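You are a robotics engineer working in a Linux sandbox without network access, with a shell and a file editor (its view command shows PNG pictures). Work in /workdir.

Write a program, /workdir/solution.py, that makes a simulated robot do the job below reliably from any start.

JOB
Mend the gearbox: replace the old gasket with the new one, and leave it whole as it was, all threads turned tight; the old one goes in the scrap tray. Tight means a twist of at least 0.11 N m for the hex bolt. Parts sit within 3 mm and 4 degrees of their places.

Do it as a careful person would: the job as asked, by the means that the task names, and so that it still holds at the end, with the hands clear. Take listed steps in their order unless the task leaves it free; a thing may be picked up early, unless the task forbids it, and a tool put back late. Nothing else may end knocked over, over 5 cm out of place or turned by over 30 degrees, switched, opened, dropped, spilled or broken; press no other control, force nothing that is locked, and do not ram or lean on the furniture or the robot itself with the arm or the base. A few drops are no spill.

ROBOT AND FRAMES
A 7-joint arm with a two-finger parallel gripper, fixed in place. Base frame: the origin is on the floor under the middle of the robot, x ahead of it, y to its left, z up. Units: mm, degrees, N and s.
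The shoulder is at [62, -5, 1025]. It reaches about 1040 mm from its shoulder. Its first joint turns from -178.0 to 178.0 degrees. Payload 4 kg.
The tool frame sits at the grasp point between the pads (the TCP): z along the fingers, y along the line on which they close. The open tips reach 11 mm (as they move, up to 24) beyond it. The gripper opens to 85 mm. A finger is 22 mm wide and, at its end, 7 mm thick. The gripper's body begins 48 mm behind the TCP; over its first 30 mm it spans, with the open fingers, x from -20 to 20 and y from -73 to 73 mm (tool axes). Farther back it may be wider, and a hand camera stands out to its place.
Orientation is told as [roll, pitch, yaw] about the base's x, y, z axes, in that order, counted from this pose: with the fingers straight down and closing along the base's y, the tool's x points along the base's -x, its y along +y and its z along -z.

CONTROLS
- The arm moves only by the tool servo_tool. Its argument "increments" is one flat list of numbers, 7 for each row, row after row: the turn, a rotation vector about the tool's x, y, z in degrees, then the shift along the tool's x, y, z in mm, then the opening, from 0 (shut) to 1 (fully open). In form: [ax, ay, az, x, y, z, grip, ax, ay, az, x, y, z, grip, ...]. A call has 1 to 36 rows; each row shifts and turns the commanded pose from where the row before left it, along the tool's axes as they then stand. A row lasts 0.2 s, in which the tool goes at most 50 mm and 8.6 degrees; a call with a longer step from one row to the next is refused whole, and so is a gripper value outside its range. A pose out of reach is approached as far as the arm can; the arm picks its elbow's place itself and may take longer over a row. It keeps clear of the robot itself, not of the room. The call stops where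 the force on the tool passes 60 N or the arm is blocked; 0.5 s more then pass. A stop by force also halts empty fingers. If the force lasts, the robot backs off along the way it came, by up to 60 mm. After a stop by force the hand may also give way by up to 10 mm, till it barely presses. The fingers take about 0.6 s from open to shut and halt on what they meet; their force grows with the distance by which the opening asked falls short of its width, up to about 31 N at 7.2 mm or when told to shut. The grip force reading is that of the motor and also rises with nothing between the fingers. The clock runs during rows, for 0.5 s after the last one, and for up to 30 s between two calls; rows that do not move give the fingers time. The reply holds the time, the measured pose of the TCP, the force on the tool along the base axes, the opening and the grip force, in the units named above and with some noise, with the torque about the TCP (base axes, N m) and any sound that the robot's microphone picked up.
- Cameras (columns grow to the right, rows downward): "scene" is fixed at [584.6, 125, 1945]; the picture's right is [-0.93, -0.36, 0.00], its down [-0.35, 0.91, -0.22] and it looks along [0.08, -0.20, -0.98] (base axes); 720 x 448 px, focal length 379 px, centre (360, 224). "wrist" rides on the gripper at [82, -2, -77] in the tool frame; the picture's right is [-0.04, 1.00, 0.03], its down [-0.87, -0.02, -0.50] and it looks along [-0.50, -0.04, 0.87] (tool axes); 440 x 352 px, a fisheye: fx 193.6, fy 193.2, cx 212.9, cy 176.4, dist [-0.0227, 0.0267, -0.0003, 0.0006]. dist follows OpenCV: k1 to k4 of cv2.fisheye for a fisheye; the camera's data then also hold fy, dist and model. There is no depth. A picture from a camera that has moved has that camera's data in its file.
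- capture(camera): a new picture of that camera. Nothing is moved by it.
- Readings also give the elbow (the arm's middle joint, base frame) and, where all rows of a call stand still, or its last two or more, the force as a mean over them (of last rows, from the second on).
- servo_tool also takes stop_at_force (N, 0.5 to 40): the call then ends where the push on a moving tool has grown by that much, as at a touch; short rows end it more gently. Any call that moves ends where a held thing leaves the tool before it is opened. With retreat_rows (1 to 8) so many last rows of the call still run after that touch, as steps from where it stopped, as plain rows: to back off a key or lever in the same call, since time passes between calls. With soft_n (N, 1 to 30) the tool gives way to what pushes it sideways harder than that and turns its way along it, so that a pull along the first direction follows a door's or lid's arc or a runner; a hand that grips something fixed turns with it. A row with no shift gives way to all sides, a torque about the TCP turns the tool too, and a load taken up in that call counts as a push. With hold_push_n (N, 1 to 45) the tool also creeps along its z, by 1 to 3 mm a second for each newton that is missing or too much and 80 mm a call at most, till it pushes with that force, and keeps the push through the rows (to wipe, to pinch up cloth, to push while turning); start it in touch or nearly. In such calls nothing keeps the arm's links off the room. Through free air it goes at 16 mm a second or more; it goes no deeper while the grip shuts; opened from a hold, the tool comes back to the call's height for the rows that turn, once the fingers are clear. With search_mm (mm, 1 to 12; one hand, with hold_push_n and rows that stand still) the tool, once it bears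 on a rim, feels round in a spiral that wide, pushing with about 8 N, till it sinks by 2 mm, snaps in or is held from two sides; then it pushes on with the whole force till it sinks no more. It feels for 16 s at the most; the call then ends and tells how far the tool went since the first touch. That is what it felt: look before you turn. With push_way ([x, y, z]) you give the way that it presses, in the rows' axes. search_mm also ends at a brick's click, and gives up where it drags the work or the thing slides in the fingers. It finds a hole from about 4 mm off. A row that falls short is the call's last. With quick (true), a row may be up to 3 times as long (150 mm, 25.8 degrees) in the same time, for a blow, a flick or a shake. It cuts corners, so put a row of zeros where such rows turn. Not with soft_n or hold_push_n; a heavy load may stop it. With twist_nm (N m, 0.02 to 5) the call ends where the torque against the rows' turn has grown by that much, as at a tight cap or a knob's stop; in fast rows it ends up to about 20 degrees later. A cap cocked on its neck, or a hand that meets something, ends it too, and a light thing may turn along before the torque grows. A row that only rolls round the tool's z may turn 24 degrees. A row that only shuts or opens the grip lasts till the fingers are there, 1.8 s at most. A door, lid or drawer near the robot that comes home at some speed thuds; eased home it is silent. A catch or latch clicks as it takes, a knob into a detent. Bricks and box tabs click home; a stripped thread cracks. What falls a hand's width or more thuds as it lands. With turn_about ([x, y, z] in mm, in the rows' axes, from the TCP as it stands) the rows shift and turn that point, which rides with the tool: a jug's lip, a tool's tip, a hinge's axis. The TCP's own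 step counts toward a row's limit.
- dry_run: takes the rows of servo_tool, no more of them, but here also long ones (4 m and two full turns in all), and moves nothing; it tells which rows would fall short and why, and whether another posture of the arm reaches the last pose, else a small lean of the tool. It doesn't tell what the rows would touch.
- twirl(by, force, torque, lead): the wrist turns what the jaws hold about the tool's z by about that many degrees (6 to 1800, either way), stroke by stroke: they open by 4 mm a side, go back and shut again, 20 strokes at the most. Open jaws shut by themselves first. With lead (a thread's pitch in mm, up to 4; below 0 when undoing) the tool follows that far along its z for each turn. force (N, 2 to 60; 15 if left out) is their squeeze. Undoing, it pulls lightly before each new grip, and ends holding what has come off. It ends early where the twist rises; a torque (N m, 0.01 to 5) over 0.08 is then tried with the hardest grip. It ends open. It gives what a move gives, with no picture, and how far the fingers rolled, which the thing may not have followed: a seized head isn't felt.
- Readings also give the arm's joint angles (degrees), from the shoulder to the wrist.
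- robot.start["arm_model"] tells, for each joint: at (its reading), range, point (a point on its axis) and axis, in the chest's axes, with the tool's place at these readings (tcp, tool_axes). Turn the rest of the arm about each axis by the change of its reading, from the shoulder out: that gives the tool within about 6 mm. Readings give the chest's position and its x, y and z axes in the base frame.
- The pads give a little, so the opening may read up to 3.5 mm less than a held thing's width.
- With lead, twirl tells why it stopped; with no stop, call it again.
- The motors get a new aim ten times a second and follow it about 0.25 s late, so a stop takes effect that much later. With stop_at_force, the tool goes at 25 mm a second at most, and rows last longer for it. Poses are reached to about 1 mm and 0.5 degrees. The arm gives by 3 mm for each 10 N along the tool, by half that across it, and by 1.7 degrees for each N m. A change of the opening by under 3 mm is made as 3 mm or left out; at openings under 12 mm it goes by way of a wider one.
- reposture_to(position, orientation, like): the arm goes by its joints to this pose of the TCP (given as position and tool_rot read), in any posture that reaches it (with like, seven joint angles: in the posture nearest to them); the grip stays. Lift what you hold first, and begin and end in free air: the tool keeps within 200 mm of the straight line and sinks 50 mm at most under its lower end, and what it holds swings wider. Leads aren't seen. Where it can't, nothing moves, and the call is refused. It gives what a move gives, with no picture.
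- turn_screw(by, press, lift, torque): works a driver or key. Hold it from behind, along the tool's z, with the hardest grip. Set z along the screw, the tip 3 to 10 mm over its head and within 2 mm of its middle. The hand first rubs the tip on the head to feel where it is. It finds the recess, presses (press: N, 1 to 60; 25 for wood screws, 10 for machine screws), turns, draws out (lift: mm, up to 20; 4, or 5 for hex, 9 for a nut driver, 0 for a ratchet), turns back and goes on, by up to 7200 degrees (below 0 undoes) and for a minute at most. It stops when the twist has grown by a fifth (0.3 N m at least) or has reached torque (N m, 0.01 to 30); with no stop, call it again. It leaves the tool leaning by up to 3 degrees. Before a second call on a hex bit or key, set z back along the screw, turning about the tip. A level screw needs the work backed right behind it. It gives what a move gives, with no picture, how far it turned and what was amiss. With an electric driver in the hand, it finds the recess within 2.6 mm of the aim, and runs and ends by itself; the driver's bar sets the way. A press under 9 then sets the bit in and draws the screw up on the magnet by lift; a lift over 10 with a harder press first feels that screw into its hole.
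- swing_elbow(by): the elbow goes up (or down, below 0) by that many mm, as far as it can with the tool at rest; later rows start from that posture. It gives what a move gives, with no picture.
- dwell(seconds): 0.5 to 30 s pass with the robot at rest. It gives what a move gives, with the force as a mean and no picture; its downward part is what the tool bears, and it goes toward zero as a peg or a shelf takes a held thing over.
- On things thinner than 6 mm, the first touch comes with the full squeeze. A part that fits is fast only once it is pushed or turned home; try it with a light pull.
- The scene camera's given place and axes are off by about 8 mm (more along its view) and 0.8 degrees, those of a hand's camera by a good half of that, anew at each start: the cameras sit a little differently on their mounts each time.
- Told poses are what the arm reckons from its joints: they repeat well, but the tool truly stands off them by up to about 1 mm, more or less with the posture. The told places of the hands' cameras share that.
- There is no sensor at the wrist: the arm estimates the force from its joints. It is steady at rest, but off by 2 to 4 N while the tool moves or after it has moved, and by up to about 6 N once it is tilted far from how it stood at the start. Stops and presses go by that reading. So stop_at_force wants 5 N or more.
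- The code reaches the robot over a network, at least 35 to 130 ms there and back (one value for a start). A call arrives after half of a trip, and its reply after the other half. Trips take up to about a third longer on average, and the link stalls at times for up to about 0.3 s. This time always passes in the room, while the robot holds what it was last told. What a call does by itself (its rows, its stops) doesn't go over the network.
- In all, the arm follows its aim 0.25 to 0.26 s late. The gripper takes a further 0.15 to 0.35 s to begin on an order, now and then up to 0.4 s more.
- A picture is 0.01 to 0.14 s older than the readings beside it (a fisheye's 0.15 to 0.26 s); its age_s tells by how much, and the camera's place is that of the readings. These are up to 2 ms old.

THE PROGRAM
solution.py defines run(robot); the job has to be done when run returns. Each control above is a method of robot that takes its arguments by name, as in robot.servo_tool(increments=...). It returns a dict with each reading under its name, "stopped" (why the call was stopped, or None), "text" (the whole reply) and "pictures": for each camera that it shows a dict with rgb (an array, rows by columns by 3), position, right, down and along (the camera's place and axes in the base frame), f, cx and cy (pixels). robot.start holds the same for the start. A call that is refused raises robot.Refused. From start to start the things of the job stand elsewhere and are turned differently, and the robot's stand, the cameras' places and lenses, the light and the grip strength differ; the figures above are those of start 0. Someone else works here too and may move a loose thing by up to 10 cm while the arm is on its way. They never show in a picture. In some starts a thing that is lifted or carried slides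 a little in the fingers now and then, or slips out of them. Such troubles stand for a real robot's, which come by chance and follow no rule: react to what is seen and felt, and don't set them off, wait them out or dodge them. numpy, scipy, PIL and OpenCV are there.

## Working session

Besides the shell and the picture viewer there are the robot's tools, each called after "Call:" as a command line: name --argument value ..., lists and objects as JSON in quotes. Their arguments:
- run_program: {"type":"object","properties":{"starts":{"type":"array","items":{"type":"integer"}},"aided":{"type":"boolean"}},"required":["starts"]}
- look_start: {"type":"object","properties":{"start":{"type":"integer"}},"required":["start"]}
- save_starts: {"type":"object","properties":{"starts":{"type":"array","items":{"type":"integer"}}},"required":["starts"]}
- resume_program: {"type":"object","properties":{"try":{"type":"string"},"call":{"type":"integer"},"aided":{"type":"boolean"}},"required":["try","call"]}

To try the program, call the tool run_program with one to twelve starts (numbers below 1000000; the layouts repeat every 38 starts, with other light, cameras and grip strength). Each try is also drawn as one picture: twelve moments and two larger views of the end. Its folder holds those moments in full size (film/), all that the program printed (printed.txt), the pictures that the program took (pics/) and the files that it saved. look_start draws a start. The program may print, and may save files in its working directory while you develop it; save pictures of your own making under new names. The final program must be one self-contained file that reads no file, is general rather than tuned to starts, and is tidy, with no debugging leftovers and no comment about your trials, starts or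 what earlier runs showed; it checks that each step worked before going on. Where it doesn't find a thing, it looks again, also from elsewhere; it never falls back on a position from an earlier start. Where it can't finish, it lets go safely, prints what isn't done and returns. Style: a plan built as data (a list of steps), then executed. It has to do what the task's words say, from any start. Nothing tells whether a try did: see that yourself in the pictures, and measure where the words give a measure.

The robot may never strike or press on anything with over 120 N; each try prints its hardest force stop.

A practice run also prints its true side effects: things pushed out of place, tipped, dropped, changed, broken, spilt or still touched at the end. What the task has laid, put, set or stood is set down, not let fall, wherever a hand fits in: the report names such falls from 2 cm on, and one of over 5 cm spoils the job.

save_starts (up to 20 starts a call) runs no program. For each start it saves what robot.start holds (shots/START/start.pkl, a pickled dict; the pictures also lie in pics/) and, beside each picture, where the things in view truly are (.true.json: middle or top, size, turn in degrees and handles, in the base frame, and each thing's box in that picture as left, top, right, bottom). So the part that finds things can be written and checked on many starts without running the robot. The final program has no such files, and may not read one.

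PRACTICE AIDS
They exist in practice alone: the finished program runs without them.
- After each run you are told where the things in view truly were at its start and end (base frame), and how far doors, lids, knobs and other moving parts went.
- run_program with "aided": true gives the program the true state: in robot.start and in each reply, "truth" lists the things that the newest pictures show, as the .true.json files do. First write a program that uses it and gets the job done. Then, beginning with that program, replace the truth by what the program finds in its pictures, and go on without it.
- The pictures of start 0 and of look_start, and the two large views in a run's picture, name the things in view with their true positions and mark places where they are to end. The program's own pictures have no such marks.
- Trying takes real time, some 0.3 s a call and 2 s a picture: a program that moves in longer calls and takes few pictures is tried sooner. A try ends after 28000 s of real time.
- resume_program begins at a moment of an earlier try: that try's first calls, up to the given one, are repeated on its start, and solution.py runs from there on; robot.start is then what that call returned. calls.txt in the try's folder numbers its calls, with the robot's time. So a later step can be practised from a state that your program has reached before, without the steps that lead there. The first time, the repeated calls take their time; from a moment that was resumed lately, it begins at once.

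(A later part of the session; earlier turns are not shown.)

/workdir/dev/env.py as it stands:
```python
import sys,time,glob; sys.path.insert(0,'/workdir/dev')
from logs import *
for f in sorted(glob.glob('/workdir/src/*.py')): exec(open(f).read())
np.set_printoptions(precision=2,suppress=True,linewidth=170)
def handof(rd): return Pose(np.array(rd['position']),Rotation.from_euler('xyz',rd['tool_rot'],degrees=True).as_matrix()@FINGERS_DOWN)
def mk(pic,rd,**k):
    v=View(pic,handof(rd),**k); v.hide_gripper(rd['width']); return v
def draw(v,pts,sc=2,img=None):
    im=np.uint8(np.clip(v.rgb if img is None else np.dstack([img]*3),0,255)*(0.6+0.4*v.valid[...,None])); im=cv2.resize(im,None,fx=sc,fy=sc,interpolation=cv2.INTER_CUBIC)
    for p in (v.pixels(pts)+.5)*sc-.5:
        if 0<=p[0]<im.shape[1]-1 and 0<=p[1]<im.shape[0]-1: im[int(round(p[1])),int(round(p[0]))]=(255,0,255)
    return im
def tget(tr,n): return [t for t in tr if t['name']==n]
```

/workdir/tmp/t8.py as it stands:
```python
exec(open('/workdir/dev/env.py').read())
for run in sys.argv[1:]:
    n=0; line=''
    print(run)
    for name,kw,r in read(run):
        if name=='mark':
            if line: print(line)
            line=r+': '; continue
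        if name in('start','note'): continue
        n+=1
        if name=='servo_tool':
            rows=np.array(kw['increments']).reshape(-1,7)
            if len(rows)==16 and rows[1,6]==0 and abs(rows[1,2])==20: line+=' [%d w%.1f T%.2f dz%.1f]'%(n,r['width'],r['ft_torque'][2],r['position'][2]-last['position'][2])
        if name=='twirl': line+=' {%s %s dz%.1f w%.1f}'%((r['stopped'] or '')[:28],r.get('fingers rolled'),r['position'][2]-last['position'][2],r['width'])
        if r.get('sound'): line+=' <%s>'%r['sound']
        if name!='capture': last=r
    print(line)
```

```bash
cd /workdir; cp -r src old2; python3 dev/trace.py 043_start15 'old gasket' -q | cut -c1-110 | grep -v 'fit the cover'; python3 dev/trace.py 043_start19 'take the cover' | sed -n 14,42p | cut -c1-170;  python3 dev/trace.py 043_start25 'take the cover' | sed -n 16,24p | cut -c1-170
```

```text
## 9 put the old gasket in the scrap tray @ 149
     tray_sighted 1.0
    fit the old gasket v2 f6 sh 0.67 moved 3.1 tilt 1.1 err [-0.5  0.4  0.8] -0.7 ttilt 0
     old_gasket_is_scrapped 0.0
     tab_shows 0.1
    fit the old gasket v1 f3 sh 0.11 moved 8.5 tilt 0.0 err [-45.1 231.   49.3] -6.3 ttilt 0
    fit the old gasket v2 f6 sh 0.89 moved 11.0 tilt 0.8 err [-1.   1.9  2.3] -0.0 ttilt 0
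    fit the old gasket v2 f6 sh 0.57 moved 1.5 tilt 1.0 err [0.2 1.4 2.2] 0.1 ttilt 0
    fit the old gasket v1 f3 sh 0.39 moved 0.6 tilt 1.0 err [0.1 0.9 2.2] -0.2 ttilt 0
    fit the old gasket v2 f6 sh 0.69 moved 6.8 tilt 1.2 err [-0.4  0.1  1. ] -0.9 ttilt 0
    fit the old gasket v2 f6 sh 0.69 moved 10.7 tilt 1.2 err [-0.4  0.1  1. ] -0.9 ttilt 0
    fit the old gasket v2 f6 sh 0.28 moved 5.5 tilt 1.9 err [ 23.8 -19.2  53.4] -161.0 ttilt 0
    fit the old gasket v2 f6 sh 0.21 moved 3.6 tilt 2.3 err [-46.6  60.3  26.3] 100.3 ttilt 0
    fit the old gasket v2 f6 sh 0.60 moved 2.5 tilt 1.0 err [-0.1  1.4  1.8] 0.0 ttilt 0
    fit the old gasket v1 f3 sh 0.41 moved 0.4 tilt 1.0 err [0.2 1.2 1.8] -0.2 ttilt 0
    fit the old gasket v2 f6 sh 0.69 moved 6.6 tilt 1.1 err [-0.6  0.4  1. ] -0.8 ttilt 0
    fit the old gasket v2 f6 sh 0.69 moved 10.8 tilt 1.1 err [-0.6  0.4  1. ] -0.7 ttilt 0
    fit the old gasket v2 f6 sh 0.29 moved 8.9 tilt 8.1 err [ 25.2 -20.   50.2] -165.9 ttilt 0
    fit the old gasket v2 f6 sh 0.28 moved 6.6 tilt 3.9 err [-35.   49.7  24.4] -173.1 ttilt 0
    fit the old gasket v2 f6 sh 0.61 moved 2.3 tilt 1.0 err [-0.2  1.4  1.7] 0.1 ttilt 0
     trouble Unfinished('the old gasket is not seen under the hand')
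## 9 put the old gasket in the scrap tray @ 193
     tray_sighted 1.0
    fit the old gasket v2 f6 sh 0.67 moved 3.2 tilt 1.4 err [-0.6  0.1  0.9] -0.8 ttilt 0
     old_gasket_is_scrapped 0.0
     tab_shows 0.1
    fit the old gasket v1 f3 sh 0.83 moved 1.1 tilt 1.0 err [-1.1  1.6  1.8] -0.7 ttilt 0
     lower 0.5
    fit the old gasket v1 f6 sh 0.00 moved 0.0 tilt 0.1 err [-1.9  1.4  2.2] -0.4 ttilt 1
    fit the old gasket v1 f6 sh 0.00 moved 0.0 tilt 0.1 err [4.  2.4 2.2] -0.4 ttilt 1
    fit the old gasket v1 f6 sh 0.00 moved 0.0 tilt 0.1 err [-7.9  0.4  2.2] -0.4 ttilt 1
    fit the old gasket v1 f6 sh 0.00 moved 0.0 tilt 0.1 err [-1.9  1.4 -3.8] -0.4 ttilt 1
    fit the old gasket v1 f6 sh 0.00 moved 0.0 tilt 0.1 err [ 4.   2.4 -3.8] -0.4 ttilt 1
    fit the old gasket v1 f6 sh 0.00 moved 0.0 tilt 0.1 err [-7.9  0.4 -3.8] -0.4 ttilt 1
    fit the old gasket v1 f6 sh 0.00 moved 0.0 tilt 8.0 err [-2.3  1.3 10. ] -0.5 ttilt 1
    fit the old gasket v1 f6 sh 0.00 moved 0.0 tilt 8.0 err [ 3.7  2.3 10. ] -0.5 ttilt 1
    fit the old gasket v1 f6 sh 0.00 moved 0.0 tilt 8.0 err [-8.2  0.3 10. ] -0.5 ttilt 1
    fit the old gasket v1 f6 sh 0.00 moved 0.0 tilt 8.0 err [-2.3  1.3  4. ] -0.5 ttilt 1
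    fit the old gasket v1 f6 sh 0.00 moved 0.0 tilt 8.0 err [3.7 2.3 4. ] -0.5 ttilt 1
    fit the old gasket v1 f6 sh 0.00 moved 0.0 tilt 8.0 err [-8.2  0.3  4. ] -0.5 ttilt 1
    fit the old gasket v1 f6 sh 0.00 moved 0.0 tilt 8.0 err [-2.7  1.3 -5.6] -0.4 ttilt 1
    fit the old gasket v1 f6 sh 0.00 moved 0.0 tilt 8.0 err [ 3.2  2.3 -5.6] -0.4 ttilt 1
    fit the old gasket v1 f6 sh 0.00 moved 0.0 tilt 8.0 err [-8.6  0.3 -5.6] -0.4 ttilt 1
    fit the old gasket v1 f6 sh 0.00 moved 0.0 tilt 8.0 err [ -2.7   1.3 -11.6] -0.4 ttilt 1
    fit the old gasket v1 f6 sh 0.00 moved 0.0 tilt 8.0 err [  3.2   2.3 -11.6] -0.4 ttilt 1
    fit the old gasket v1 f6 sh 0.00 moved 11.4 tilt 13.4 err [ -3.9  -1.8 -13.9] -4.3 ttilt 1
    fit the old gasket v1 f6 sh 0.00 moved 0.0 tilt 16.0 err [-3.6  1.1 17.7] -0.5 ttilt 1
    fit the old gasket v1 f6 sh 0.00 moved 0.0 tilt 16.0 err [ 2.3  2.1 17.7] -0.5 ttilt 1
    fit the old gasket v1 f6 sh 0.00 moved 0.0 tilt 16.0 err [-9.6  0.1 17.7] -0.5 ttilt 1
    fit the old gasket v1 f6 sh 0.00 moved 0.0 tilt 16.0 err [-3.6  1.1 11.7] -0.5 ttilt 1
    fit the old gasket v1 f6 sh 0.00 moved 0.0 tilt 16.0 err [ 2.3  2.1 11.7] -0.5 ttilt 1
    fit the old gasket v1 f6 sh 0.00 moved 0.0 tilt 16.0 err [-9.6  0.1 11.7] -0.5 ttilt 1
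    fit the old gasket v1 f6 sh 0.00 moved 0.0 tilt 16.0 err [ -4.5   1.  -13.2] -0.4 ttilt 1
    fit the old gasket v1 f6 sh 0.00 moved 0.0 tilt 16.0 err [  1.4   2.  -13.3] -0.4 ttilt 1
    fit the old gasket v1 f6 sh 0.00 moved 0.0 tilt 16.0 err [-10.4  -0.  -13.2] -0.4 ttilt 1
    fit the old gasket v1 f6 sh 0.00 moved 0.0 tilt 16.0 err [ -4.5   1.  -19.2] -0.4 ttilt 1
    fit the old gasket v1 f6 sh 0.00 moved 0.0 tilt 16.0 err [  1.4   2.  -19.3] -0.4 ttilt 1
    fit the old gasket v1 f6 sh 0.16 moved 13.3 tilt 22.9 err [ -7.1  -1.1 -27.7] -3.2 ttilt 1
     trouble Unfinished('the old gasket is not seen in the fingers')
     lower 0.2
## 9 put the old gasket in the scrap tray @ 221
     tray_sighted 1.0
    fit the old gasket v2 f6 sh 0.67 moved 3.2 tilt 1.2 err [-0.2  0.5  0.7] -0.3 ttilt 0
     old_gasket_is_scrapped 0.0
     tab_shows 0.1
    fit the old gasket v1 f3 sh 0.85 moved 1.3 tilt 1.0 err [-0.8  1.8  1.7] -0.0 ttilt 0
     lower -0.1
    fit the old gasket v1 f6 sh 0.00 moved 0.0 tilt 0.3 err [-0.9  1.7  1.9] 0.4 ttilt 1
    fit the old gasket v1 f6 sh 0.00 moved 0.0 tilt 0.3 err [5.1 2.7 1.9] 0.4 ttilt 1
    fit the old gasket v1 f6 sh 0.00 moved 0.0 tilt 0.3 err [-6.8  0.7  1.9] 0.4 ttilt 1
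    fit the old gasket v1 f6 sh 0.00 moved 8.5 tilt 4.5 err [-2.9  1.3  1.9] -0.9 ttilt 1
    fit the old gasket v1 f6 sh 0.00 moved 0.0 tilt 0.3 err [ 5.1  2.7 -4.1] 0.4 ttilt 1
    fit the old gasket v1 f6 sh 0.00 moved 0.0 tilt 0.3 err [-6.8  0.7 -4.1] 0.4 ttilt 1
    fit the old gasket v1 f6 sh 0.00 moved 0.0 tilt 7.8 err [-1.1  1.7  9.7] 0.3 ttilt 1
    fit the old gasket v1 f6 sh 0.00 moved 0.0 tilt 7.8 err [4.8 2.6 9.7] 0.3 ttilt 1
    fit the old gasket v1 f6 sh 0.00 moved 0.0 tilt 7.8 err [-7.   0.7  9.7] 0.3 ttilt 1
    fit the old gasket v1 f6 sh 1.00 moved 6.0 tilt 6.9 err [ 0.4 -0.5  1.6] -2.6 ttilt 1
    fit the old gasket v1 f6 sh 0.00 moved 0.0 tilt 0.2 err [ 0.7 -0.   2.2] -3.6 ttilt 6
    fit the old gasket v1 f6 sh 0.00 moved 0.0 tilt 0.2 err [6.5 1.3 1.5] -3.6 ttilt 6
    fit the old gasket v1 f6 sh 1.00 moved 8.7 tilt 4.1 err [1.2 2.2 5. ] -1.5 ttilt 6
     tray_is_below 1.0
     lower -1.1
     tray_sighted 1.0
    fit the old gasket v2 f6 sh 0.68 moved 3.2 tilt 1.2 err [-0.7  0.7  0.9] 0.1 ttilt 0
     old_gasket_is_scrapped 0.0
     trouble Unfinished('the old gasket is not seen in the tray')
     lower 0.2
127 servo 481.7 [668.4, -107.3, 904.7] [ 0 14 85] F [ 0 -2  0] w 40.3   
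128 servo 483.9 [668.6, -107.5, 936.9] [ 0 14 85] F [ 1 -3 -5] w 40.3   
129 servo 485.2 [668.7, -107.3, 965.0] [ 0 14 85] F [ 2 -2 -5] w 40.3   
130 cap ('side ', [671, -115, 936], -95, 1) ('old g', [659, -114, 915], -95, 1)
    fit the cover v1 f6 sh 0.91 moved 0.8 tilt 0.2 err [ 0.5 -0.6 -0. ] -0.6 ttilt 1
     tab_shows 1.0
131 servo 488.7 [647.8, -353.8, 964.5] [-12  13  70] F [ 2 -2 -4] w 40.3   
132 cap ('side ', [654, -364, 937], -107, 12) ('old g', [647, -362, 914], -107, 12)
    fit the cover v1 f6 sh 0.73 moved 5.0 tilt 11.6 err [-0.4 -0.7 -0.7] -0.9 ttilt 12
133 servo 490.4 [647.2, -354.7, 912.2] [-13  10  71] F [ 0 -3 -4] w 40.3   
134 cap ('side ', [655, -363, 884], -106, 13) ('old g', [649, -360, 861], -106, 13)
    fit the cover v1 f6 sh 0.89 moved 1.0 tilt 11.0 err [-0.8 -0.8 -0.5] -1.0 ttilt 13
     tray_is_below 1.0
135 servo 493.1 [647.1, -355.3, 875.6] [-14   9  71] F [ 2 -2 -4] w 40.3   
136 servo 497.3 [648.4, -355.7, 859.0] [-14   9  71] F [ 2 -1  8] w 41.3   
137 servo 503.5 [647.2, -354.6, 911.7] [-14   9  71] F [ 1 -1 -4] w 40.8   
138 servo 505.1 [647.3, -354.6, 965.1] [-14   9  71] F [ 3 -1 -6] w 40.8   
139 cap ('side ', [654, -363, 939], -108, 8) ('hex b', [600, -402, 925], -122, 8)
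    fit the cover v1 f6 sh 0.80 moved 8.1 tilt 6.0 err [-0.3 -0.3 -1.6] -0.6 ttilt 8
     tab_shows -0.5
140 servo 510.0 [837.1, -94.1, 965.5] [ -8  19 174] F [ 2 -3 -6] w 40.8   
141 cap ('side ', [848, -89, 940], -7, 10) ('hex b', [898, -136, 939], -21, 10)
    fit the cover v1 f6 sh 0.90 moved 3.3 tilt 9.4 err [ 0.2 -0.9 -1.9] 0.4 ttilt 10
142 servo 511.6 [835.8, -93.5, 905.8] [ -9  13 173] F [ 2 -2 -5] w 40.8   
     trouble Unfinished('the pose was not reached')
143 servo 513.5 [834.7, -93.5, 965.0] [ -9  19 173] F [ 2 -1 -5] w 40.8   
144 servo 521.4 [835.4, -93.8, 910.8] [ -9  15 173] F [ 2 -3 -4] w 40.8   
145 servo 529.4 [834.6, -92.8, 857.0] [ -9  11 173] F [ 0 -2 -4] w 40.8   
134 servo 499.8 [669.5, -41.1, 931.7] [ 0 12 89] F [ 0 -1 -4] w 40.0   
135 servo 501.2 [668.9, -41.0, 960.8] [ 0 12 89] F [-1 -1 -4] w 40.0   
136 cap ('side ', [672, -49, 932], -91, 1) ('old g', [661, -49, 911], -91, 1)
    fit the cover v1 f6 sh 0.88 moved 1.1 tilt 0.9 err [ 0.1  0.8 -0.9] -0.1 ttilt 1
     tab_shows 0.8
137 servo 504.6 [703.5, -284.5, 960.1] [-12  11  77] F [ 0 -2 -4] w 40.0   
138 cap ('side ', [711, -294, 932], -101, 11) ('old g', [704, -292, 910], -101, 11)
    fit the cover v1 f6 sh 0.85 moved 3.4 tilt 11.4 err [-0.3  0.6 -0.6] -0.7 ttilt 11
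139 servo 506.4 [702.6, -285.8, 907.5] [-12   9  77] F [ 0 -2 -5] w 40.0   
```

```bash
cd /workdir && for r in 16 17 18 19 23 25 37; do echo $r $(python3 dev/trace.py 043_start$r '' -q | grep -E 'feel_top' | awk '{printf "%s ",$2}') '|' $(python3 dev/trace.py 043_start$r 'new gasket on|cover back' -q | grep -E 'lower' | awk '{printf "%s ",$2}') '|' $(python3 tmp/t8.py 043_start$r | grep tighten | grep -oE '[0-9]+\.0 dz' | cut -d. -f1); done
```

```text
16 -0.4 -0.3 1.3 1.3 1.3 1.2 | 2.3 2.0 -0.4 3.1 0.3 1.1 -0.3 | 42 32 42 61
17 -1.0 0.1 1.0 1.0 1.1 1.2 | 0.3 3.9 0.3 1.9 0.1 | 393 403 444 403
18 -0.1 -0.1 0.9 1.0 0.8 0.9 | -0.2 3.8 -0.4 1.5 -0.1 | 37 1 21 2
19 0.4 -0.2 0.8 0.7 0.6 0.7 | 3.6 0.1 4.3 0.0 1.9 -0.2 | 151 181 173 191
23 0.4 0.1 1.0 1.0 0.7 0.7 | -0.8 3.7 -0.3 0.1 0.1 | 42 88 31 41
25 -0.4 -0.2 0.7 0.8 0.8 0.8 | 0.3 5.6 -0.2 3.5 -0.4 0.7 -0.2 | 472 476 467 460
37 0.1 0.1 1.0 1.1 1.3 1.2 | 0.1 5.2 -0.6 1.5 0.1 | 2 98 42 42
```

```bash
cd /workdir && wc -l src/*.py && cat src/00_head.py src/10_arm.py
```

```text
  115 src/00_head.py
  175 src/10_arm.py
  233 src/20_view.py
   56 src/30_shapes.py
   91 src/40_parts.py
  509 src/50_job.py
 1179 total
"""Replace the gasket of a gearbox: bolts undone, cover off, gaskets swapped, cover on, bolts tight.

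Units are mm, degrees, N and s. The hand camera does the seeing; its mount is calibrated on the new gasket.
"""
from dataclasses import dataclass
from itertools import product
from typing import Callable

import cv2
import numpy as np
from scipy import ndimage
from scipy.optimize import least_squares
from scipy.spatial.transform import Rotation

UP = np.array([0.0, 0.0, 1.0])


class Unfinished(Exception):
    """A step could not be done."""


# ---------------------------------------------------------------- geometry

def turn(vector):
    """Rotation matrix of a rotation vector."""
    return Rotation.from_rotvec(np.array(vector, float), degrees=True).as_matrix()


def turn_vector(matrix):
    return Rotation.from_matrix(matrix).as_rotvec(degrees=True)


def unit(vector):
    vector = np.asarray(vector, float)
    return vector / (np.linalg.norm(vector, axis=-1, keepdims=True) + 1e-12)


def heading(angle):
    """Level unit vector(s) at the given angle(s) from x."""
    angle = np.radians(angle)
    return np.stack([np.cos(angle), np.sin(angle), 0 * angle], -1)


def bearing(vector):
    return np.degrees(np.arctan2(vector[1], vector[0]))


def wrap(angle, period=360.0):
    return (angle + period / 2) % period - period / 2


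def apart(a, b):
    """Level distance between points."""
    return np.linalg.norm(np.asarray(a)[..., :2] - np.asarray(b)[..., :2], axis=-1)


def at_height(point, z):
    return np.array([point[0], point[1], z], float)


def swing(a, b):
    """The shortest rotation vector that takes direction a to direction b."""
    axis = np.cross(a, b)
    return unit(axis) * np.degrees(np.arctan2(np.linalg.norm(axis), np.dot(a, b)))


@dataclass(frozen=True)
class Pose:
    p: np.ndarray
    R: np.ndarray

    @staticmethod
    def level(point, yaw=0.0):
        return Pose(np.array(point, float), turn(UP * yaw))

    def __matmul__(self, other):
        return Pose(self.of(other.p), self.R @ other.R)

    def of(self, points):
        return np.asarray(points, float) @ self.R.T + self.p

    def inverse(self):
        return Pose(-self.R.T @ self.p, self.R.T)

    def shifted(self, shift):
        return Pose(self.p + shift, self.R)

    def turned(self, vector, pivot=None):
        pivot = self.p if pivot is None else pivot
        rotation = turn(vector)
        return Pose(pivot + rotation @ (self.p - pivot), rotation @ self.R)

    def nudged(self, step):
        """Shifted by step[:3] and turned by step[3:6], both in its own axes."""
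        return self @ Pose(np.asarray(step[:3], float), turn(step[3:6]))

    def freed(self, axes, values):
        """Nudged along only some of those six axes."""
        step = np.zeros(6)
        step[list(axes)] = values
        return self.nudged(step)

    def gap(self, other):
        """The distance to another pose, a degree counting as a millimetre."""
        return np.hypot(np.linalg.norm(other.p - self.p), np.linalg.norm(turn_vector(self.R.T @ other.R)))

    @property
    def yaw(self):
        return bearing(self.R[:, 0])

    @property
    def tilt(self):
        return np.linalg.norm(swing(UP, self.R[:, 2]))


# ---------------------------------------------------------------- the arm

FINGERS_DOWN = np.diag([-1.0, 1.0, -1.0])
FULL_OPENING = 85.0
MAX_ROWS = 36
STROKE = 300.0


def tip_reach(opening):
    """How far the finger tips stand beyond the TCP: they swing on links as the jaws shut."""
    return 24.0 - 13.0 * (max(opening - 10.0, 0.0) / 75.0) ** 2


def hand_down(point, yaw):
    return Pose(np.array(point, float), turn(UP * yaw) @ FINGERS_DOWN)


class Arm:
    """Absolute moves on top of servo_tool, which only takes steps from the pose last commanded."""

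    def __init__(self, robot):
        self.robot = robot
        self.reading = robot.start
        self.aim = self.pose
        self.settled_readings = 1
        self.opening = FULL_OPENING
        model = robot.start["arm_model"]
        joints = np.array(model["point"])
        self.shoulder = np.array(robot.start["chest position"]) + at_height(joints[0], joints[1][2])
        self.span = np.linalg.norm(joints[3] - joints[1]) + np.linalg.norm(joints[5] - joints[3])
        self.hand_length = np.linalg.norm(model["tcp"] - joints[5])

    @property
    def pose(self):
        rotation = Rotation.from_euler("xyz", self.reading["tool_rot"], degrees=True).as_matrix()
        return Pose(np.array(self.reading["position"], float), rotation @ FINGERS_DOWN)

    @property
    def width(self):
        return self.reading["width"]

    def easy_yaw(self, point):
        """The hand's yaw over a point that leaves the last joint in the middle of its range."""
        return 180.0 + bearing(np.asarray(point) - self.shoulder)

    def slack(self, pose):
        """How much reach the arm has to spare at a pose."""
        return self.span - np.linalg.norm(pose.of([0, 0, -self.hand_length]) - self.shoulder)

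    def reaches(self, pose):
        """Whether the hand can come straight down to the pose."""
        twist = self.lean_and_yaw(pose)[1] - self.easy_yaw(pose.p)
        return self.slack(pose.shifted(UP * 35)) > 8 and abs(twist) < 165

    def leaned(self, pose, pivot, spare=15.0):
        """The pose, leaned outward about the pivot just enough to be in reach."""
        axis = np.cross(unit(at_height(pivot - self.shoulder, 0)), UP)
        for angle in np.arange(0.0, 45.0, 0.5):
            leaning = pose.turned(axis * angle, pivot)
            if self.slack(leaning) >= spare:
                break
        return leaning

    def lean_and_yaw(self, pose):
        """The yaw counts on past a half turn where the last joint now does."""
        lean = swing(-UP, pose.R[:, 2])
        yaw = bearing((turn(-lean) @ pose.R @ FINGERS_DOWN)[:, 0])
        near = self.easy_yaw(pose.p) + (self.reading["joint angles"][-1] if pose is self.aim else 0.0)
        return lean, near + wrap(yaw - near)

    def path(self, start, goal, step, turn_step):
        """Poses on the straight way to the goal, turning the way round that the wrist can."""
        (lean0, yaw0), (lean1, yaw1) = self.lean_and_yaw(start), self.lean_and_yaw(goal)
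        angle = np.linalg.norm(lean1 - lean0) + abs(yaw1 - yaw0)
        count = int(max(np.linalg.norm(goal.p - start.p) / step, angle / turn_step)) + 1
        return [hand_down(start.p + t * (goal.p - start.p), yaw0 + t * (yaw1 - yaw0)).turned(lean0 + t * (lean1 - lean0))
                for t in np.arange(1, count + 1) / count]

    def send(self, rows, **options):
        """Run rows of [turn, shift, opening]; returns why they were stopped, or None."""
        for first in range(0, len(rows), MAX_ROWS):
            chunk = rows[first:first + MAX_ROWS]
            way = [self.aim]
            for row in chunk:
                way.append(way[-1].nudged([*row[3:6], *row[:3]]))
            flat = [float(value) for row in chunk for value in (*row[:6], row[6] / FULL_OPENING)]
            self.reading = self.robot.servo_tool(increments=flat, **options)
            self.aim, self.opening = way[-1], chunk[-1][6]
            if self.reading["stopped"] or np.linalg.norm(self.pose.p - self.aim.p) > 12:
                self.resume_from(way)
                return self.reading["stopped"] or "the pose was not reached"
        return None

    def resume_from(self, way):
        """After a stop, the commanded pose lies on the way, as far along as the tool got."""
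        here = self.pose
        fine = [Pose(a.p + t * (b.p - a.p), a.R @ turn(t * turn_vector(a.R.T @ b.R)))
                for a, b in zip(way, way[1:]) for t in np.linspace(0, 1, 13)]
        misses = [here.gap(pose) for pose in fine]
        self.aim, self.settled_readings = (fine[int(np.argmin(misses))], 3) if min(misses) < 3 else (here, 1)

    def go(self, *goals, opening=None, step=30.0, turn_step=8.0, rest=0, **options):
        """Move through the goals, step mm a row, then stand still for some rows."""
        opening = self.opening if opening is None else opening
        rows, aim = [], self.aim
        for goal in goals:
            for pose in self.path(aim, goal, step, turn_step):
                change = aim.inverse() @ pose
                shift, spin = np.round(change.p, 1), np.round(turn_vector(change.R), 1)
                rows.append([*spin, *shift, opening])
                aim = aim.nudged([*shift, *spin])
        return self.send(rows + [[0] * 6 + [opening]] * rest, **options)

    def hover(self, *goals, **options):
        """Move through free air and come to rest; the reading there corrects the reckoned aim."""
        stopped = self.go(*goals, rest=3, **options)
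        if not stopped:
            self.settled_readings += 1
            miss = self.aim.inverse() @ self.pose
            miss = np.r_[miss.p, turn_vector(miss.R)]
            gain = 1.0 if np.linalg.norm(miss) > 3 else max(1 / self.settled_readings, 0.1)
            self.aim = self.aim.nudged(gain * miss)
        return stopped

    def jaws(self, opening, rest=0):
        self.send([[0] * 6 + [opening]] * (1 + rest))
        return self.width

    def lower(self, goal, force, leeway, beyond):
        """Go down slowly, up to beyond mm past the goal, till a touch. Returns the height left above the goal."""
        for _ in range(4):
            before = self.pose.p[2]
            touched = self.go(goal.shifted(-UP * beyond), step=1.5, stop_at_force=force)
            left = self.pose.p[2] - goal.p[2]
            if not touched or left < leeway or before - self.pose.p[2] < 1.5:
                break
        return left

    def feel_in(self, push):
        """Feel round for the pins with the held part."""
        down = self.aim.R.T @ -UP
        self.send([[0] * 6 + [self.opening]] * 10, hold_push_n=push, search_mm=3, push_way=down.tolist())
        self.take_over(self.reading)

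    def spin(self, way, opening):
        """One stroke: shut, roll by STROKE while following the thread (way 1 is clockwise), open and roll back."""
        turning = [[0, 0, way * STROKE / 15, 0, 0, way * sink, 0] for sink in (0.1, 0.1, 0.0) * 5]
        back = [[0, 0, -way * STROKE / 15, 0, 0, 0, opening]] * 15
        return self.send([[0] * 7] + turning) or self.send([[0] * 6 + [opening]] + back)

    def tug(self, opening):
        """Draw a bolt off the end of its thread, so little that it does not catch again. Returns the pull that it bore."""
        start = self.aim
        raised = start.shifted(UP * 2.5)
        self.jaws(0)
        self.go(raised, raised, raised.turned(UP * 60), rest=6)
        pulling = self.reading["contact_force"][2]
        self.jaws(opening, rest=6)
        pull = self.reading["contact_force"][2] - pulling
        self.go(start)
        return pull

    def twirl(self, **arguments):
        self.take_over(self.robot.twirl(**arguments))
        return self.reading["stopped"] or ""

    def take_over(self, reading):
        self.reading = reading
        self.aim, self.settled_readings = self.pose, 1

    def reposture(self, pose, joints):
        angles = Rotation.from_matrix(pose.R @ FINGERS_DOWN).as_euler("xyz", degrees=True)
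        self.take_over(self.robot.reposture_to(position=pose.p.tolist(), orientation=angles.tolist(), like=joints))
```

```bash
cd /workdir && cat src/20_view.py src/30_shapes.py
```

```text
# ---------------------------------------------------------------- pictures

class View:
    """One picture with its camera; colours are given relative to the bench's."""

    def __init__(self, picture, hand=None, mount=np.zeros(6), white=np.ones(3)):
        left, _, right = np.linalg.svd(np.array([picture[k] for k in ("right", "down", "along")], float).T)
        self.told = Pose(np.array(picture["position"], float), left @ right)
        self.hand = hand
        self.focal = np.array([picture["f"], picture.get("fy", picture["f"])])
        self.centre = np.array([picture["cx"], picture["cy"]])
        self.fisheye = picture["dist"] if picture.get("model") == "fisheye" else None
        self.raw = np.asarray(picture["rgb"], np.float32)
        self.valid = np.ones(self.raw.shape[:2], np.float32)
        self.correct(mount, white)

    def correct(self, mount, white):
        self.camera = self.told.nudged(mount)
        self.rgb = self.raw / np.float32(white / np.mean(white))
        self.images = {}

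    def image(self, feature):
        if feature not in self.images:
            self.images[feature] = np.float32(feature(self))
        return self.images[feature]

    def stretch(self, angle):
        return np.polyval([*self.fisheye[::-1], 1.0], angle ** 2)

    def pixels(self, points, camera=None):
        q = (camera or self.camera).inverse().of(points)
        if self.fisheye is None:
            return q[..., :2] / np.maximum(q[..., 2:], 1.0) * self.focal + self.centre
        radius = np.hypot(q[..., 0], q[..., 1]) + 1e-9
        angle = np.arctan2(radius, q[..., 2])
        return q[..., :2] * (angle * self.stretch(angle) / radius)[..., None] * self.focal + self.centre

    def rays(self, pixels):
        flat = (np.asarray(pixels, float) - self.centre) / self.focal
        radius = np.linalg.norm(flat, axis=-1, keepdims=True) + 1e-12
        angle = np.arctan(radius)
        if self.fisheye is not None:
            angles = np.linspace(0, 1.7, 1000)
            angle = np.interp(radius, angles * self.stretch(angles), angles)
        return np.concatenate([flat / radius * np.sin(angle), np.cos(angle)], -1) @ self.camera.R.T

    def on_level(self, pixels, z):
        rays = self.rays(pixels)
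        return self.camera.p + rays * (z - self.camera.p[2]) / np.minimum(rays[..., 2:], -1e-3)

    def sample(self, image, points):
        """The image's values where the points show; 0 outside of it."""
        pixels = np.float32(self.pixels(points))
        sheet = pixels.reshape(-1, pixels.shape[-2] if pixels.ndim > 1 else 1, 2)
        values = cv2.remap(np.float32(image), sheet[..., 0], sheet[..., 1], cv2.INTER_LINEAR)
        return values.reshape(pixels.shape[:-1] + image.shape[2:])

    def hide(self, corners):
        """Mark what a convex body with these corners covers as not seen."""
        outline = cv2.convexHull(np.int32(np.round(np.clip(self.pixels(corners), -2000, 2000))).reshape(-1, 2))
        cv2.fillConvexPoly(self.valid, outline, 0.0)

    def hide_gripper(self, opening):
        rows, columns = np.indices(self.valid.shape)
        self.valid[np.hypot(columns - self.centre[0], rows - self.centre[1]) > 1.1 * self.focal[0]] = 0
        half, tip = opening / 2, tip_reach(opening)
        for side in (-1, 1):
            for depth, inner, outer, back, front in ((12, half - 0.7, half + 9, tip - 38, tip + 1),
                                                     (14, half, half + 19, tip - 60, tip - 22),
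                                                     (20, half, half + 36, -45, tip - 38),
                                                     (22, 0, 70, -65, -44)):
                self.hide(self.hand.of([[x, side * y, z] for x in (-depth, 0, depth)
                                        for y in np.linspace(inner, outer, 3) for z in (back, front)]))

    def ratio(self, a, b):
        """Log ratio of two colour channels."""
        return np.log((self.rgb[..., a] + 6) / (self.rgb[..., b] + 6))


def ramp(values, low, high):
    return np.float32(np.clip((values - low) / (high - low), 0, 1))


def green(view):
    return (view.rgb[..., 1] - view.rgb[..., 0] - np.maximum(view.rgb[..., 2] - view.rgb[..., 1] - 10, 0)) / 60


def blue(view):
    return 2 * np.minimum(view.ratio(2, 0), 0.4 + 2 * view.ratio(2, 1))


def red(view):
    return np.minimum(view.ratio(0, 1), 2 * (view.ratio(0, 1) - view.ratio(1, 2)))


def rusty(view):
    return 2 * np.clip(view.ratio(0, 2), -0.1, 0.5) - 3 * np.maximum(view.ratio(0, 1) - 0.45, 0)


def brassy(view):
    return ramp(view.ratio(1, 2), 0.1, 0.55) * (1 - ramp(view.ratio(0, 1), 0.6, 0.9))


def dark(view):
    return -np.sqrt(view.rgb.mean(-1) / 25)


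class Sheet:
    """A level square grid of points, onto which pictures are spread."""

    def __init__(self, middle, half, cell):
        steps = np.arange(-int(half / cell), int(half / cell) + 1) * cell
        self.points = np.asarray(middle, float) + np.stack([*np.meshgrid(steps, steps), np.zeros((len(steps),) * 2)], -1)
        self.cell = cell

    def spread(self, views, feature):
        """The feature's mean over the views that see each point, and the number of those views."""
        seen = np.array([view.sample(view.valid, self.points) for view in views])
        values = np.array([view.sample(view.image(feature), self.points) for view in views])
        return np.float32((values * seen).sum(0) / np.maximum(seen.sum(0), 0.5)), seen.sum(0)

    def patches(self, mask, bridge=0.0):
        """The points of each connected patch of the mask, largest first; gaps up to bridge mm are closed."""
        size = 2 * int(bridge / self.cell / 2) + 1
        closed = cv2.morphologyEx(np.uint8(mask), cv2.MORPH_CLOSE, np.ones((size, size), np.uint8))
        labels, _ = ndimage.label(closed)
        found = [self.points[box][labels[box] == n + 1] for n, box in enumerate(ndimage.find_objects(labels))]
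        return sorted(found, key=len, reverse=True)


def rectangle(points):
    """Pose (x along the long side) and size of the smallest rectangle round level points."""
    middle, size, angle = cv2.minAreaRect(np.float32(points[:, :2]))
    return Pose.level([*middle, points[0, 2]], angle + 90 * (size[0] < size[1])), np.sort(size)[::-1]


@dataclass(frozen=True)
class Outline:
    """An edge across which a feature falls off: level outward normals, and one or more rims of points."""
    feature: Callable
    normals: np.ndarray
    rims: np.ndarray

    def seen_from(self, eye):
        """For each normal, the point of the rim that stands out farthest."""
        out = ((self.rims - eye) * self.normals).sum(-1) / (eye[2] - self.rims[..., 2])
        return self.rims[out.argmax(0), np.arange(len(self.normals))]


def search_outlines(views, outlines, sheet, yaws):
    """The level pose on the sheet where a body's edges show best, and how well they do, from 0 to 1."""
    half = int(max(apart(outline.rims, np.zeros(3)).max() for outline in outlines) / sheet.cell) + 1
    falls = [falling_ways(views, outline.feature, sheet, outline.rims[..., 2].mean()) for outline in outlines]
    best = None, -1.0
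    for yaw in yaws:
        spin, score = turn(UP * yaw).T, 0.0
        for outline, fall in zip(outlines, falls):
            columns, rows = np.int32(np.round(outline.rims.mean(0) @ spin / sheet.cell))[:, :2].T + half
            for image, part in zip(fall, (outline.normals @ spin).T):
                template = np.zeros((2 * half + 1,) * 2, np.float32)
                np.add.at(template, (rows, columns), part / len(part) / len(outlines))
                score = score + cv2.filter2D(image, -1, template, borderType=cv2.BORDER_CONSTANT)
        if score.max() > best[1]:
            best = Pose.level(sheet.points.reshape(-1, 3)[score.argmax()], yaw), score.max()
    return best


def falling_ways(views, feature, sheet, height):
    """The x and y parts of the direction in which the feature falls off, at a height above the sheet."""
    falls, count = 0.0, 0.0
    for view in views:
        points = sheet.points + UP * height
        image = cv2.GaussianBlur(view.sample(view.image(feature), points), (0, 0), 1.5 / sheet.cell)
        seen = cv2.erode(view.sample(view.valid, points), np.ones((5, 5)))
        fall = -np.array(np.gradient(image, sheet.cell)[::-1])
        falls, count = falls + seen * fall / (np.linalg.norm(fall, axis=0) + 0.05), count + seen
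    return np.float32(falls / np.maximum(count, 1.0))


def find_edges(view, image, points, normals, search):
    """Where the image falls off most, within search mm along each outward normal.

    Returns which points were in sight, which of them have an edge, and its pixel.
    """
    offsets = np.linspace(-1, 1, 31) * (search + 1.0)
    spacing = offsets[1] - offsets[0]
    lines = points[:, None] + normals[:, None] * offsets[:, None]
    in_sight = view.sample(view.valid, lines).min(1) > 0.9
    fall = -ndimage.gaussian_filter1d(view.sample(image, lines), 0.5 / spacing, axis=1, order=1, mode="nearest") / spacing
    peak = (fall * np.exp(-0.5 * (offsets / search) ** 2))[:, 2:-2].argmax(1) + 2
    near = np.abs(offsets - offsets[peak, None]) < 1.3
    height = np.where(near, fall, 0).max(1)
    weight = np.where(near, np.maximum(fall - 0.5 * height[:, None], 0), 0) + 1e-9
    edges = points + normals * ((weight @ offsets) / weight.sum(1))[:, None]
    return in_sight, in_sight & (height > 0.05), view.pixels(edges)


def match_outlines(views, outlines, pose, search):
    """Pairs of a body's edge points and the pixels of edges near them; also how many points were in sight."""
    matches, visible = [], 0
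    for view, outline in product(views, outlines):
        points, normals = outline.seen_from(pose.inverse().of(view.camera.p)), outline.normals
        in_sight, found, pixels = find_edges(view, view.image(outline.feature), pose.of(points), normals @ pose.R.T, search)
        along = unit(view.pixels(pose.of(points + 0.1 * np.cross(UP, normals))) - view.pixels(pose.of(points)))
        matches.append((view, points[found], pixels[found], along[found][:, ::-1] * [1, -1]))
        visible += in_sight.sum()
    return matches, visible


def edge_misses(matches, pose, grow=1.0, mount=None):
    """Distances in pixels from the body's edges to those found."""
    return np.concatenate([
        ((view.pixels(pose.of(points * grow), None if mount is None else view.told.nudged(mount)) - pixels) * across).sum(1)
        for view, points, pixels, across in matches])


def fit_outlines(views, outlines, pose, free, firm=0.05):
    """Fit a body's edges to the pictures, moving it along its free axes; firm holds it to the pose given.

    Returns the pose and the share of the visible edge that was found in its place.
    """
    share = 0.0
    for search in (6, 3, 2, 1.5):
        matches, visible = match_outlines(views, outlines, pose, search)
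        if sum(len(match[1]) for match in matches) < 12:
            return pose, 0.0
        fit = least_squares(lambda values: np.r_[edge_misses(matches, pose.freed(free, values)), firm * values],
                            np.zeros(len(free)), loss="cauchy", f_scale=search / 3, max_nfev=30)
        pose = pose.freed(free, fit.x)
        share = np.sum(np.abs(edge_misses(matches, pose)) < 1.0) / visible
    return pose, share


# ---------------------------------------------------------------- the parts' shapes
# Gearbox, cover and gaskets share one frame: on the gasket's upper face, x toward the small end, the tab toward -y.
# All lengths are multiplied by the size that is measured.

BOLT_HOLES = np.array([[-56.76, 41.16, 0], [58.1, -36.22, 0], [58.1, 36.22, 0], [-56.76, -41.16, 0]])  # crosswise
PIN_HOLES = np.array([[-19.63, 47.27, 0], [75.13, 0, 0]])
BAND_WIDTH, GASKET_THICKNESS, TAB_WIDTH, TAB_END = 7.9, 1.5, 22.8, np.array([-9.7, -72.9, 0])
HOUSING_HEIGHT, PLATE_TOP, PLATE_HALVES = 53.5, -48.0, (98.7, 70.1)
COVER_HEIGHT, BOSS, BOSS_WIDTH, SEAL_RADIUS = 21.5, np.array([1.2, 0, 40.3]), 40.0, 8.3
HEAD_WIDTH, HEAD_TOP, BOLT_TIP, THREAD_DEPTH, PITCH = 13.0, 32.4, -9.6, 7.0, 1.25  # heights of a tight bolt


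def gasket_distance(points):
    """Signed distance to the gasket's edge: an egg-shaped band with a tab and six eyes."""
    x, y = points[..., 0], points[..., 1]
    big, small, slope = -24.53, 38.73, 0.1766
    core = np.clip(x - np.abs(y) * slope / np.sqrt(1 - slope ** 2), big, small)
    egg = np.hypot(x - core, y) - 48.68 + slope * (core - big)
    across, along = np.abs(x + 9.68) - 4.5, np.abs(y + 51.45) - 14.55
    tab = np.hypot(np.maximum(across, 0), np.maximum(along, 0)) + np.minimum(np.maximum(across, along), 0) - 6.9
    to_hole = apart(points[..., None, :], np.r_[BOLT_HOLES, PIN_HOLES]).min(-1)
    band = np.maximum(np.minimum(egg, tab), -egg - BAND_WIDTH)
    return np.maximum(np.minimum(band, to_hole - 9.2), 4.1 - to_hole)


def gasket_outline(size, colour):
    points = Sheet(np.zeros(3), 95, 1.5).points.reshape(-1, 3)
    points = points[np.abs(gasket_distance(points)) < 0.5]
    normals = unit(np.stack([gasket_distance(points + e) - gasket_distance(points - e) for e in 0.05 * np.eye(3)], -1))
    return Outline(colour, normals, size * (points - normals * gasket_distance(points)[:, None])[None])


def round_outline(size, feature, middles, rims):
    """Upright round things, with rims of the given heights and radii."""
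    normals = np.tile(heading(np.arange(0, 360, 10)), (len(middles), 1))
    middles = np.repeat(middles, 36, axis=0)
    return Outline(feature, normals, size * np.array([middles + UP * z + radius * normals for z, radius in rims]))


def seal_outline(size):
    return round_outline(size, dark, [BOSS], [(0, SEAL_RADIUS)])


def heads_outline(size, holes=BOLT_HOLES, rise=0.0):
    return round_outline(size, brassy, holes + UP * rise / size, [(COVER_HEIGHT + 0.5, 7.9), (HEAD_TOP, 6.8)])


def plate_outline(size):
    points, normals = [], []
    for quarter in range(4):
        normal, out, half = heading(90 * quarter), PLATE_HALVES[quarter % 2], PLATE_HALVES[1 - quarter % 2] - 15
        points += [at_height(BOSS, PLATE_TOP) + normal * out + np.cross(UP, normal) * along for along in np.linspace(-half, half, 40)]
        normals += [normal] * 40
    return Outline(blue, np.array(normals), size * np.array([points]))
```

```bash
cd /workdir && cat src/40_parts.py
```

```text
# ---------------------------------------------------------------- the loose parts

LEVEL, UPRIGHT, ANY_WAY = (0, 1, 5), (0, 1, 2, 5), range(6)


@dataclass(frozen=True)
class Grip:
    """Where the pads take a part, how far the tips reach past that point, and the hand's yaw in the part's frame."""
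    point: np.ndarray
    depth: float
    yaw: float
    opening: float
    width: float
    play: float


class Part:
    """Something that is carried; pose is where it was last seen."""

    def __init__(self, name, size, pose):
        self.name, self.size, self.pose = name, size, pose

    def fit(self, views, pose, free, firm):
        return fit_outlines(views, self.outlines(pose), pose, free, firm)

    def sighted(self, views, guesses, free, firm=0.05, needed=0.5):
        """Fit the part to the pictures from each guess and keep the best, if the needed share of its edge is found."""
        fits = []
        for guess in guesses:
            fits.append(self.fit(views, guess, free, firm))
            if fits[-1][1] > 0.7:
                break
        pose, share = max(fits, key=lambda fit: fit[1])
        if share > needed:
            self.pose = pose
        return share > needed

    def guesses(self, views, middle, half, heights):
        """The likeliest level pose at each of the heights, within half mm of the middle."""
        places = [Pose.level(at_height(middle, z)) for z in heights]
        found = [search_outlines(views, self.outlines(place), Sheet(place.p, half, 2.5), range(0, 360, 4)) for place in places]
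        return [pose for pose, _ in sorted(found, key=lambda hit: -hit[1])]


class Gasket(Part):
    height = 0.0

    def __init__(self, name, size, pose, colour):
        super().__init__(name, size, pose)
        self.outline = gasket_outline(size, colour)

    def outlines(self, pose):
        return [self.outline]

    def tab_shows(self, views, pose):
        """How much of its colour there is at the place of the tab, in the picture that shows it best."""
        points = pose.of(self.size * Sheet(TAB_END + [0, 6, 0], 3, 1).points)
        return max(np.median(view.sample(view.image(self.outline.feature) * view.valid, points)) for view in views)

    def grips(self, by_tab):
        tab = [Grip(self.size * (TAB_END + [0, 11, 0]), 5.5, yaw, 36, TAB_WIDTH * self.size, 3.5) for yaw in (90, -90)]
        band = [Grip(self.size * np.array([x, side * (41.05 - 0.1794 * x), 0]), 4.0, yaw - side * 10.2, 18,
                     BAND_WIDTH * self.size, 2.5)
                for x, side in ((15, 1), (18, -1), (28, 1), (3, 1), (30, -1)) for yaw in (0, 180)]
        return tab if by_tab else band + tab


class Cover(Part):
    """The cover with the undone bolts, which stay in its holes."""
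    height = HEAD_TOP

    def __init__(self, name, size, seat):
        super().__init__(name, size, seat)
        self.seat = seat

    def outlines(self, pose):
        """The bolts hang by their heads, unless they stand on their threads or on the bench."""
        tip = BOLT_TIP * self.size
        support = tip + THREAD_DEPTH if apart(pose.p, self.seat.p) < 5 else -HOUSING_HEIGHT * self.size
        rise = np.clip(self.seat.p[2] + support - pose.p[2] - tip, 0, -tip)
        return [seal_outline(self.size), heads_outline(self.size, rise=rise)]

    def guesses(self, views, middle, half, heights):
        return [pose.turned(UP * angle, pose.of(BOSS * self.size))
                for pose in super().guesses(views, middle, half, heights) for angle in (0, 180)]

    def grips(self):
        """Across the cover first: held so, it bears a push on the gasket's tab."""
        return [Grip(self.size * BOSS - 6 * UP, 8, yaw, 68, BOSS_WIDTH * self.size, 4) for yaw in (180, 0, -90, 90)]
```

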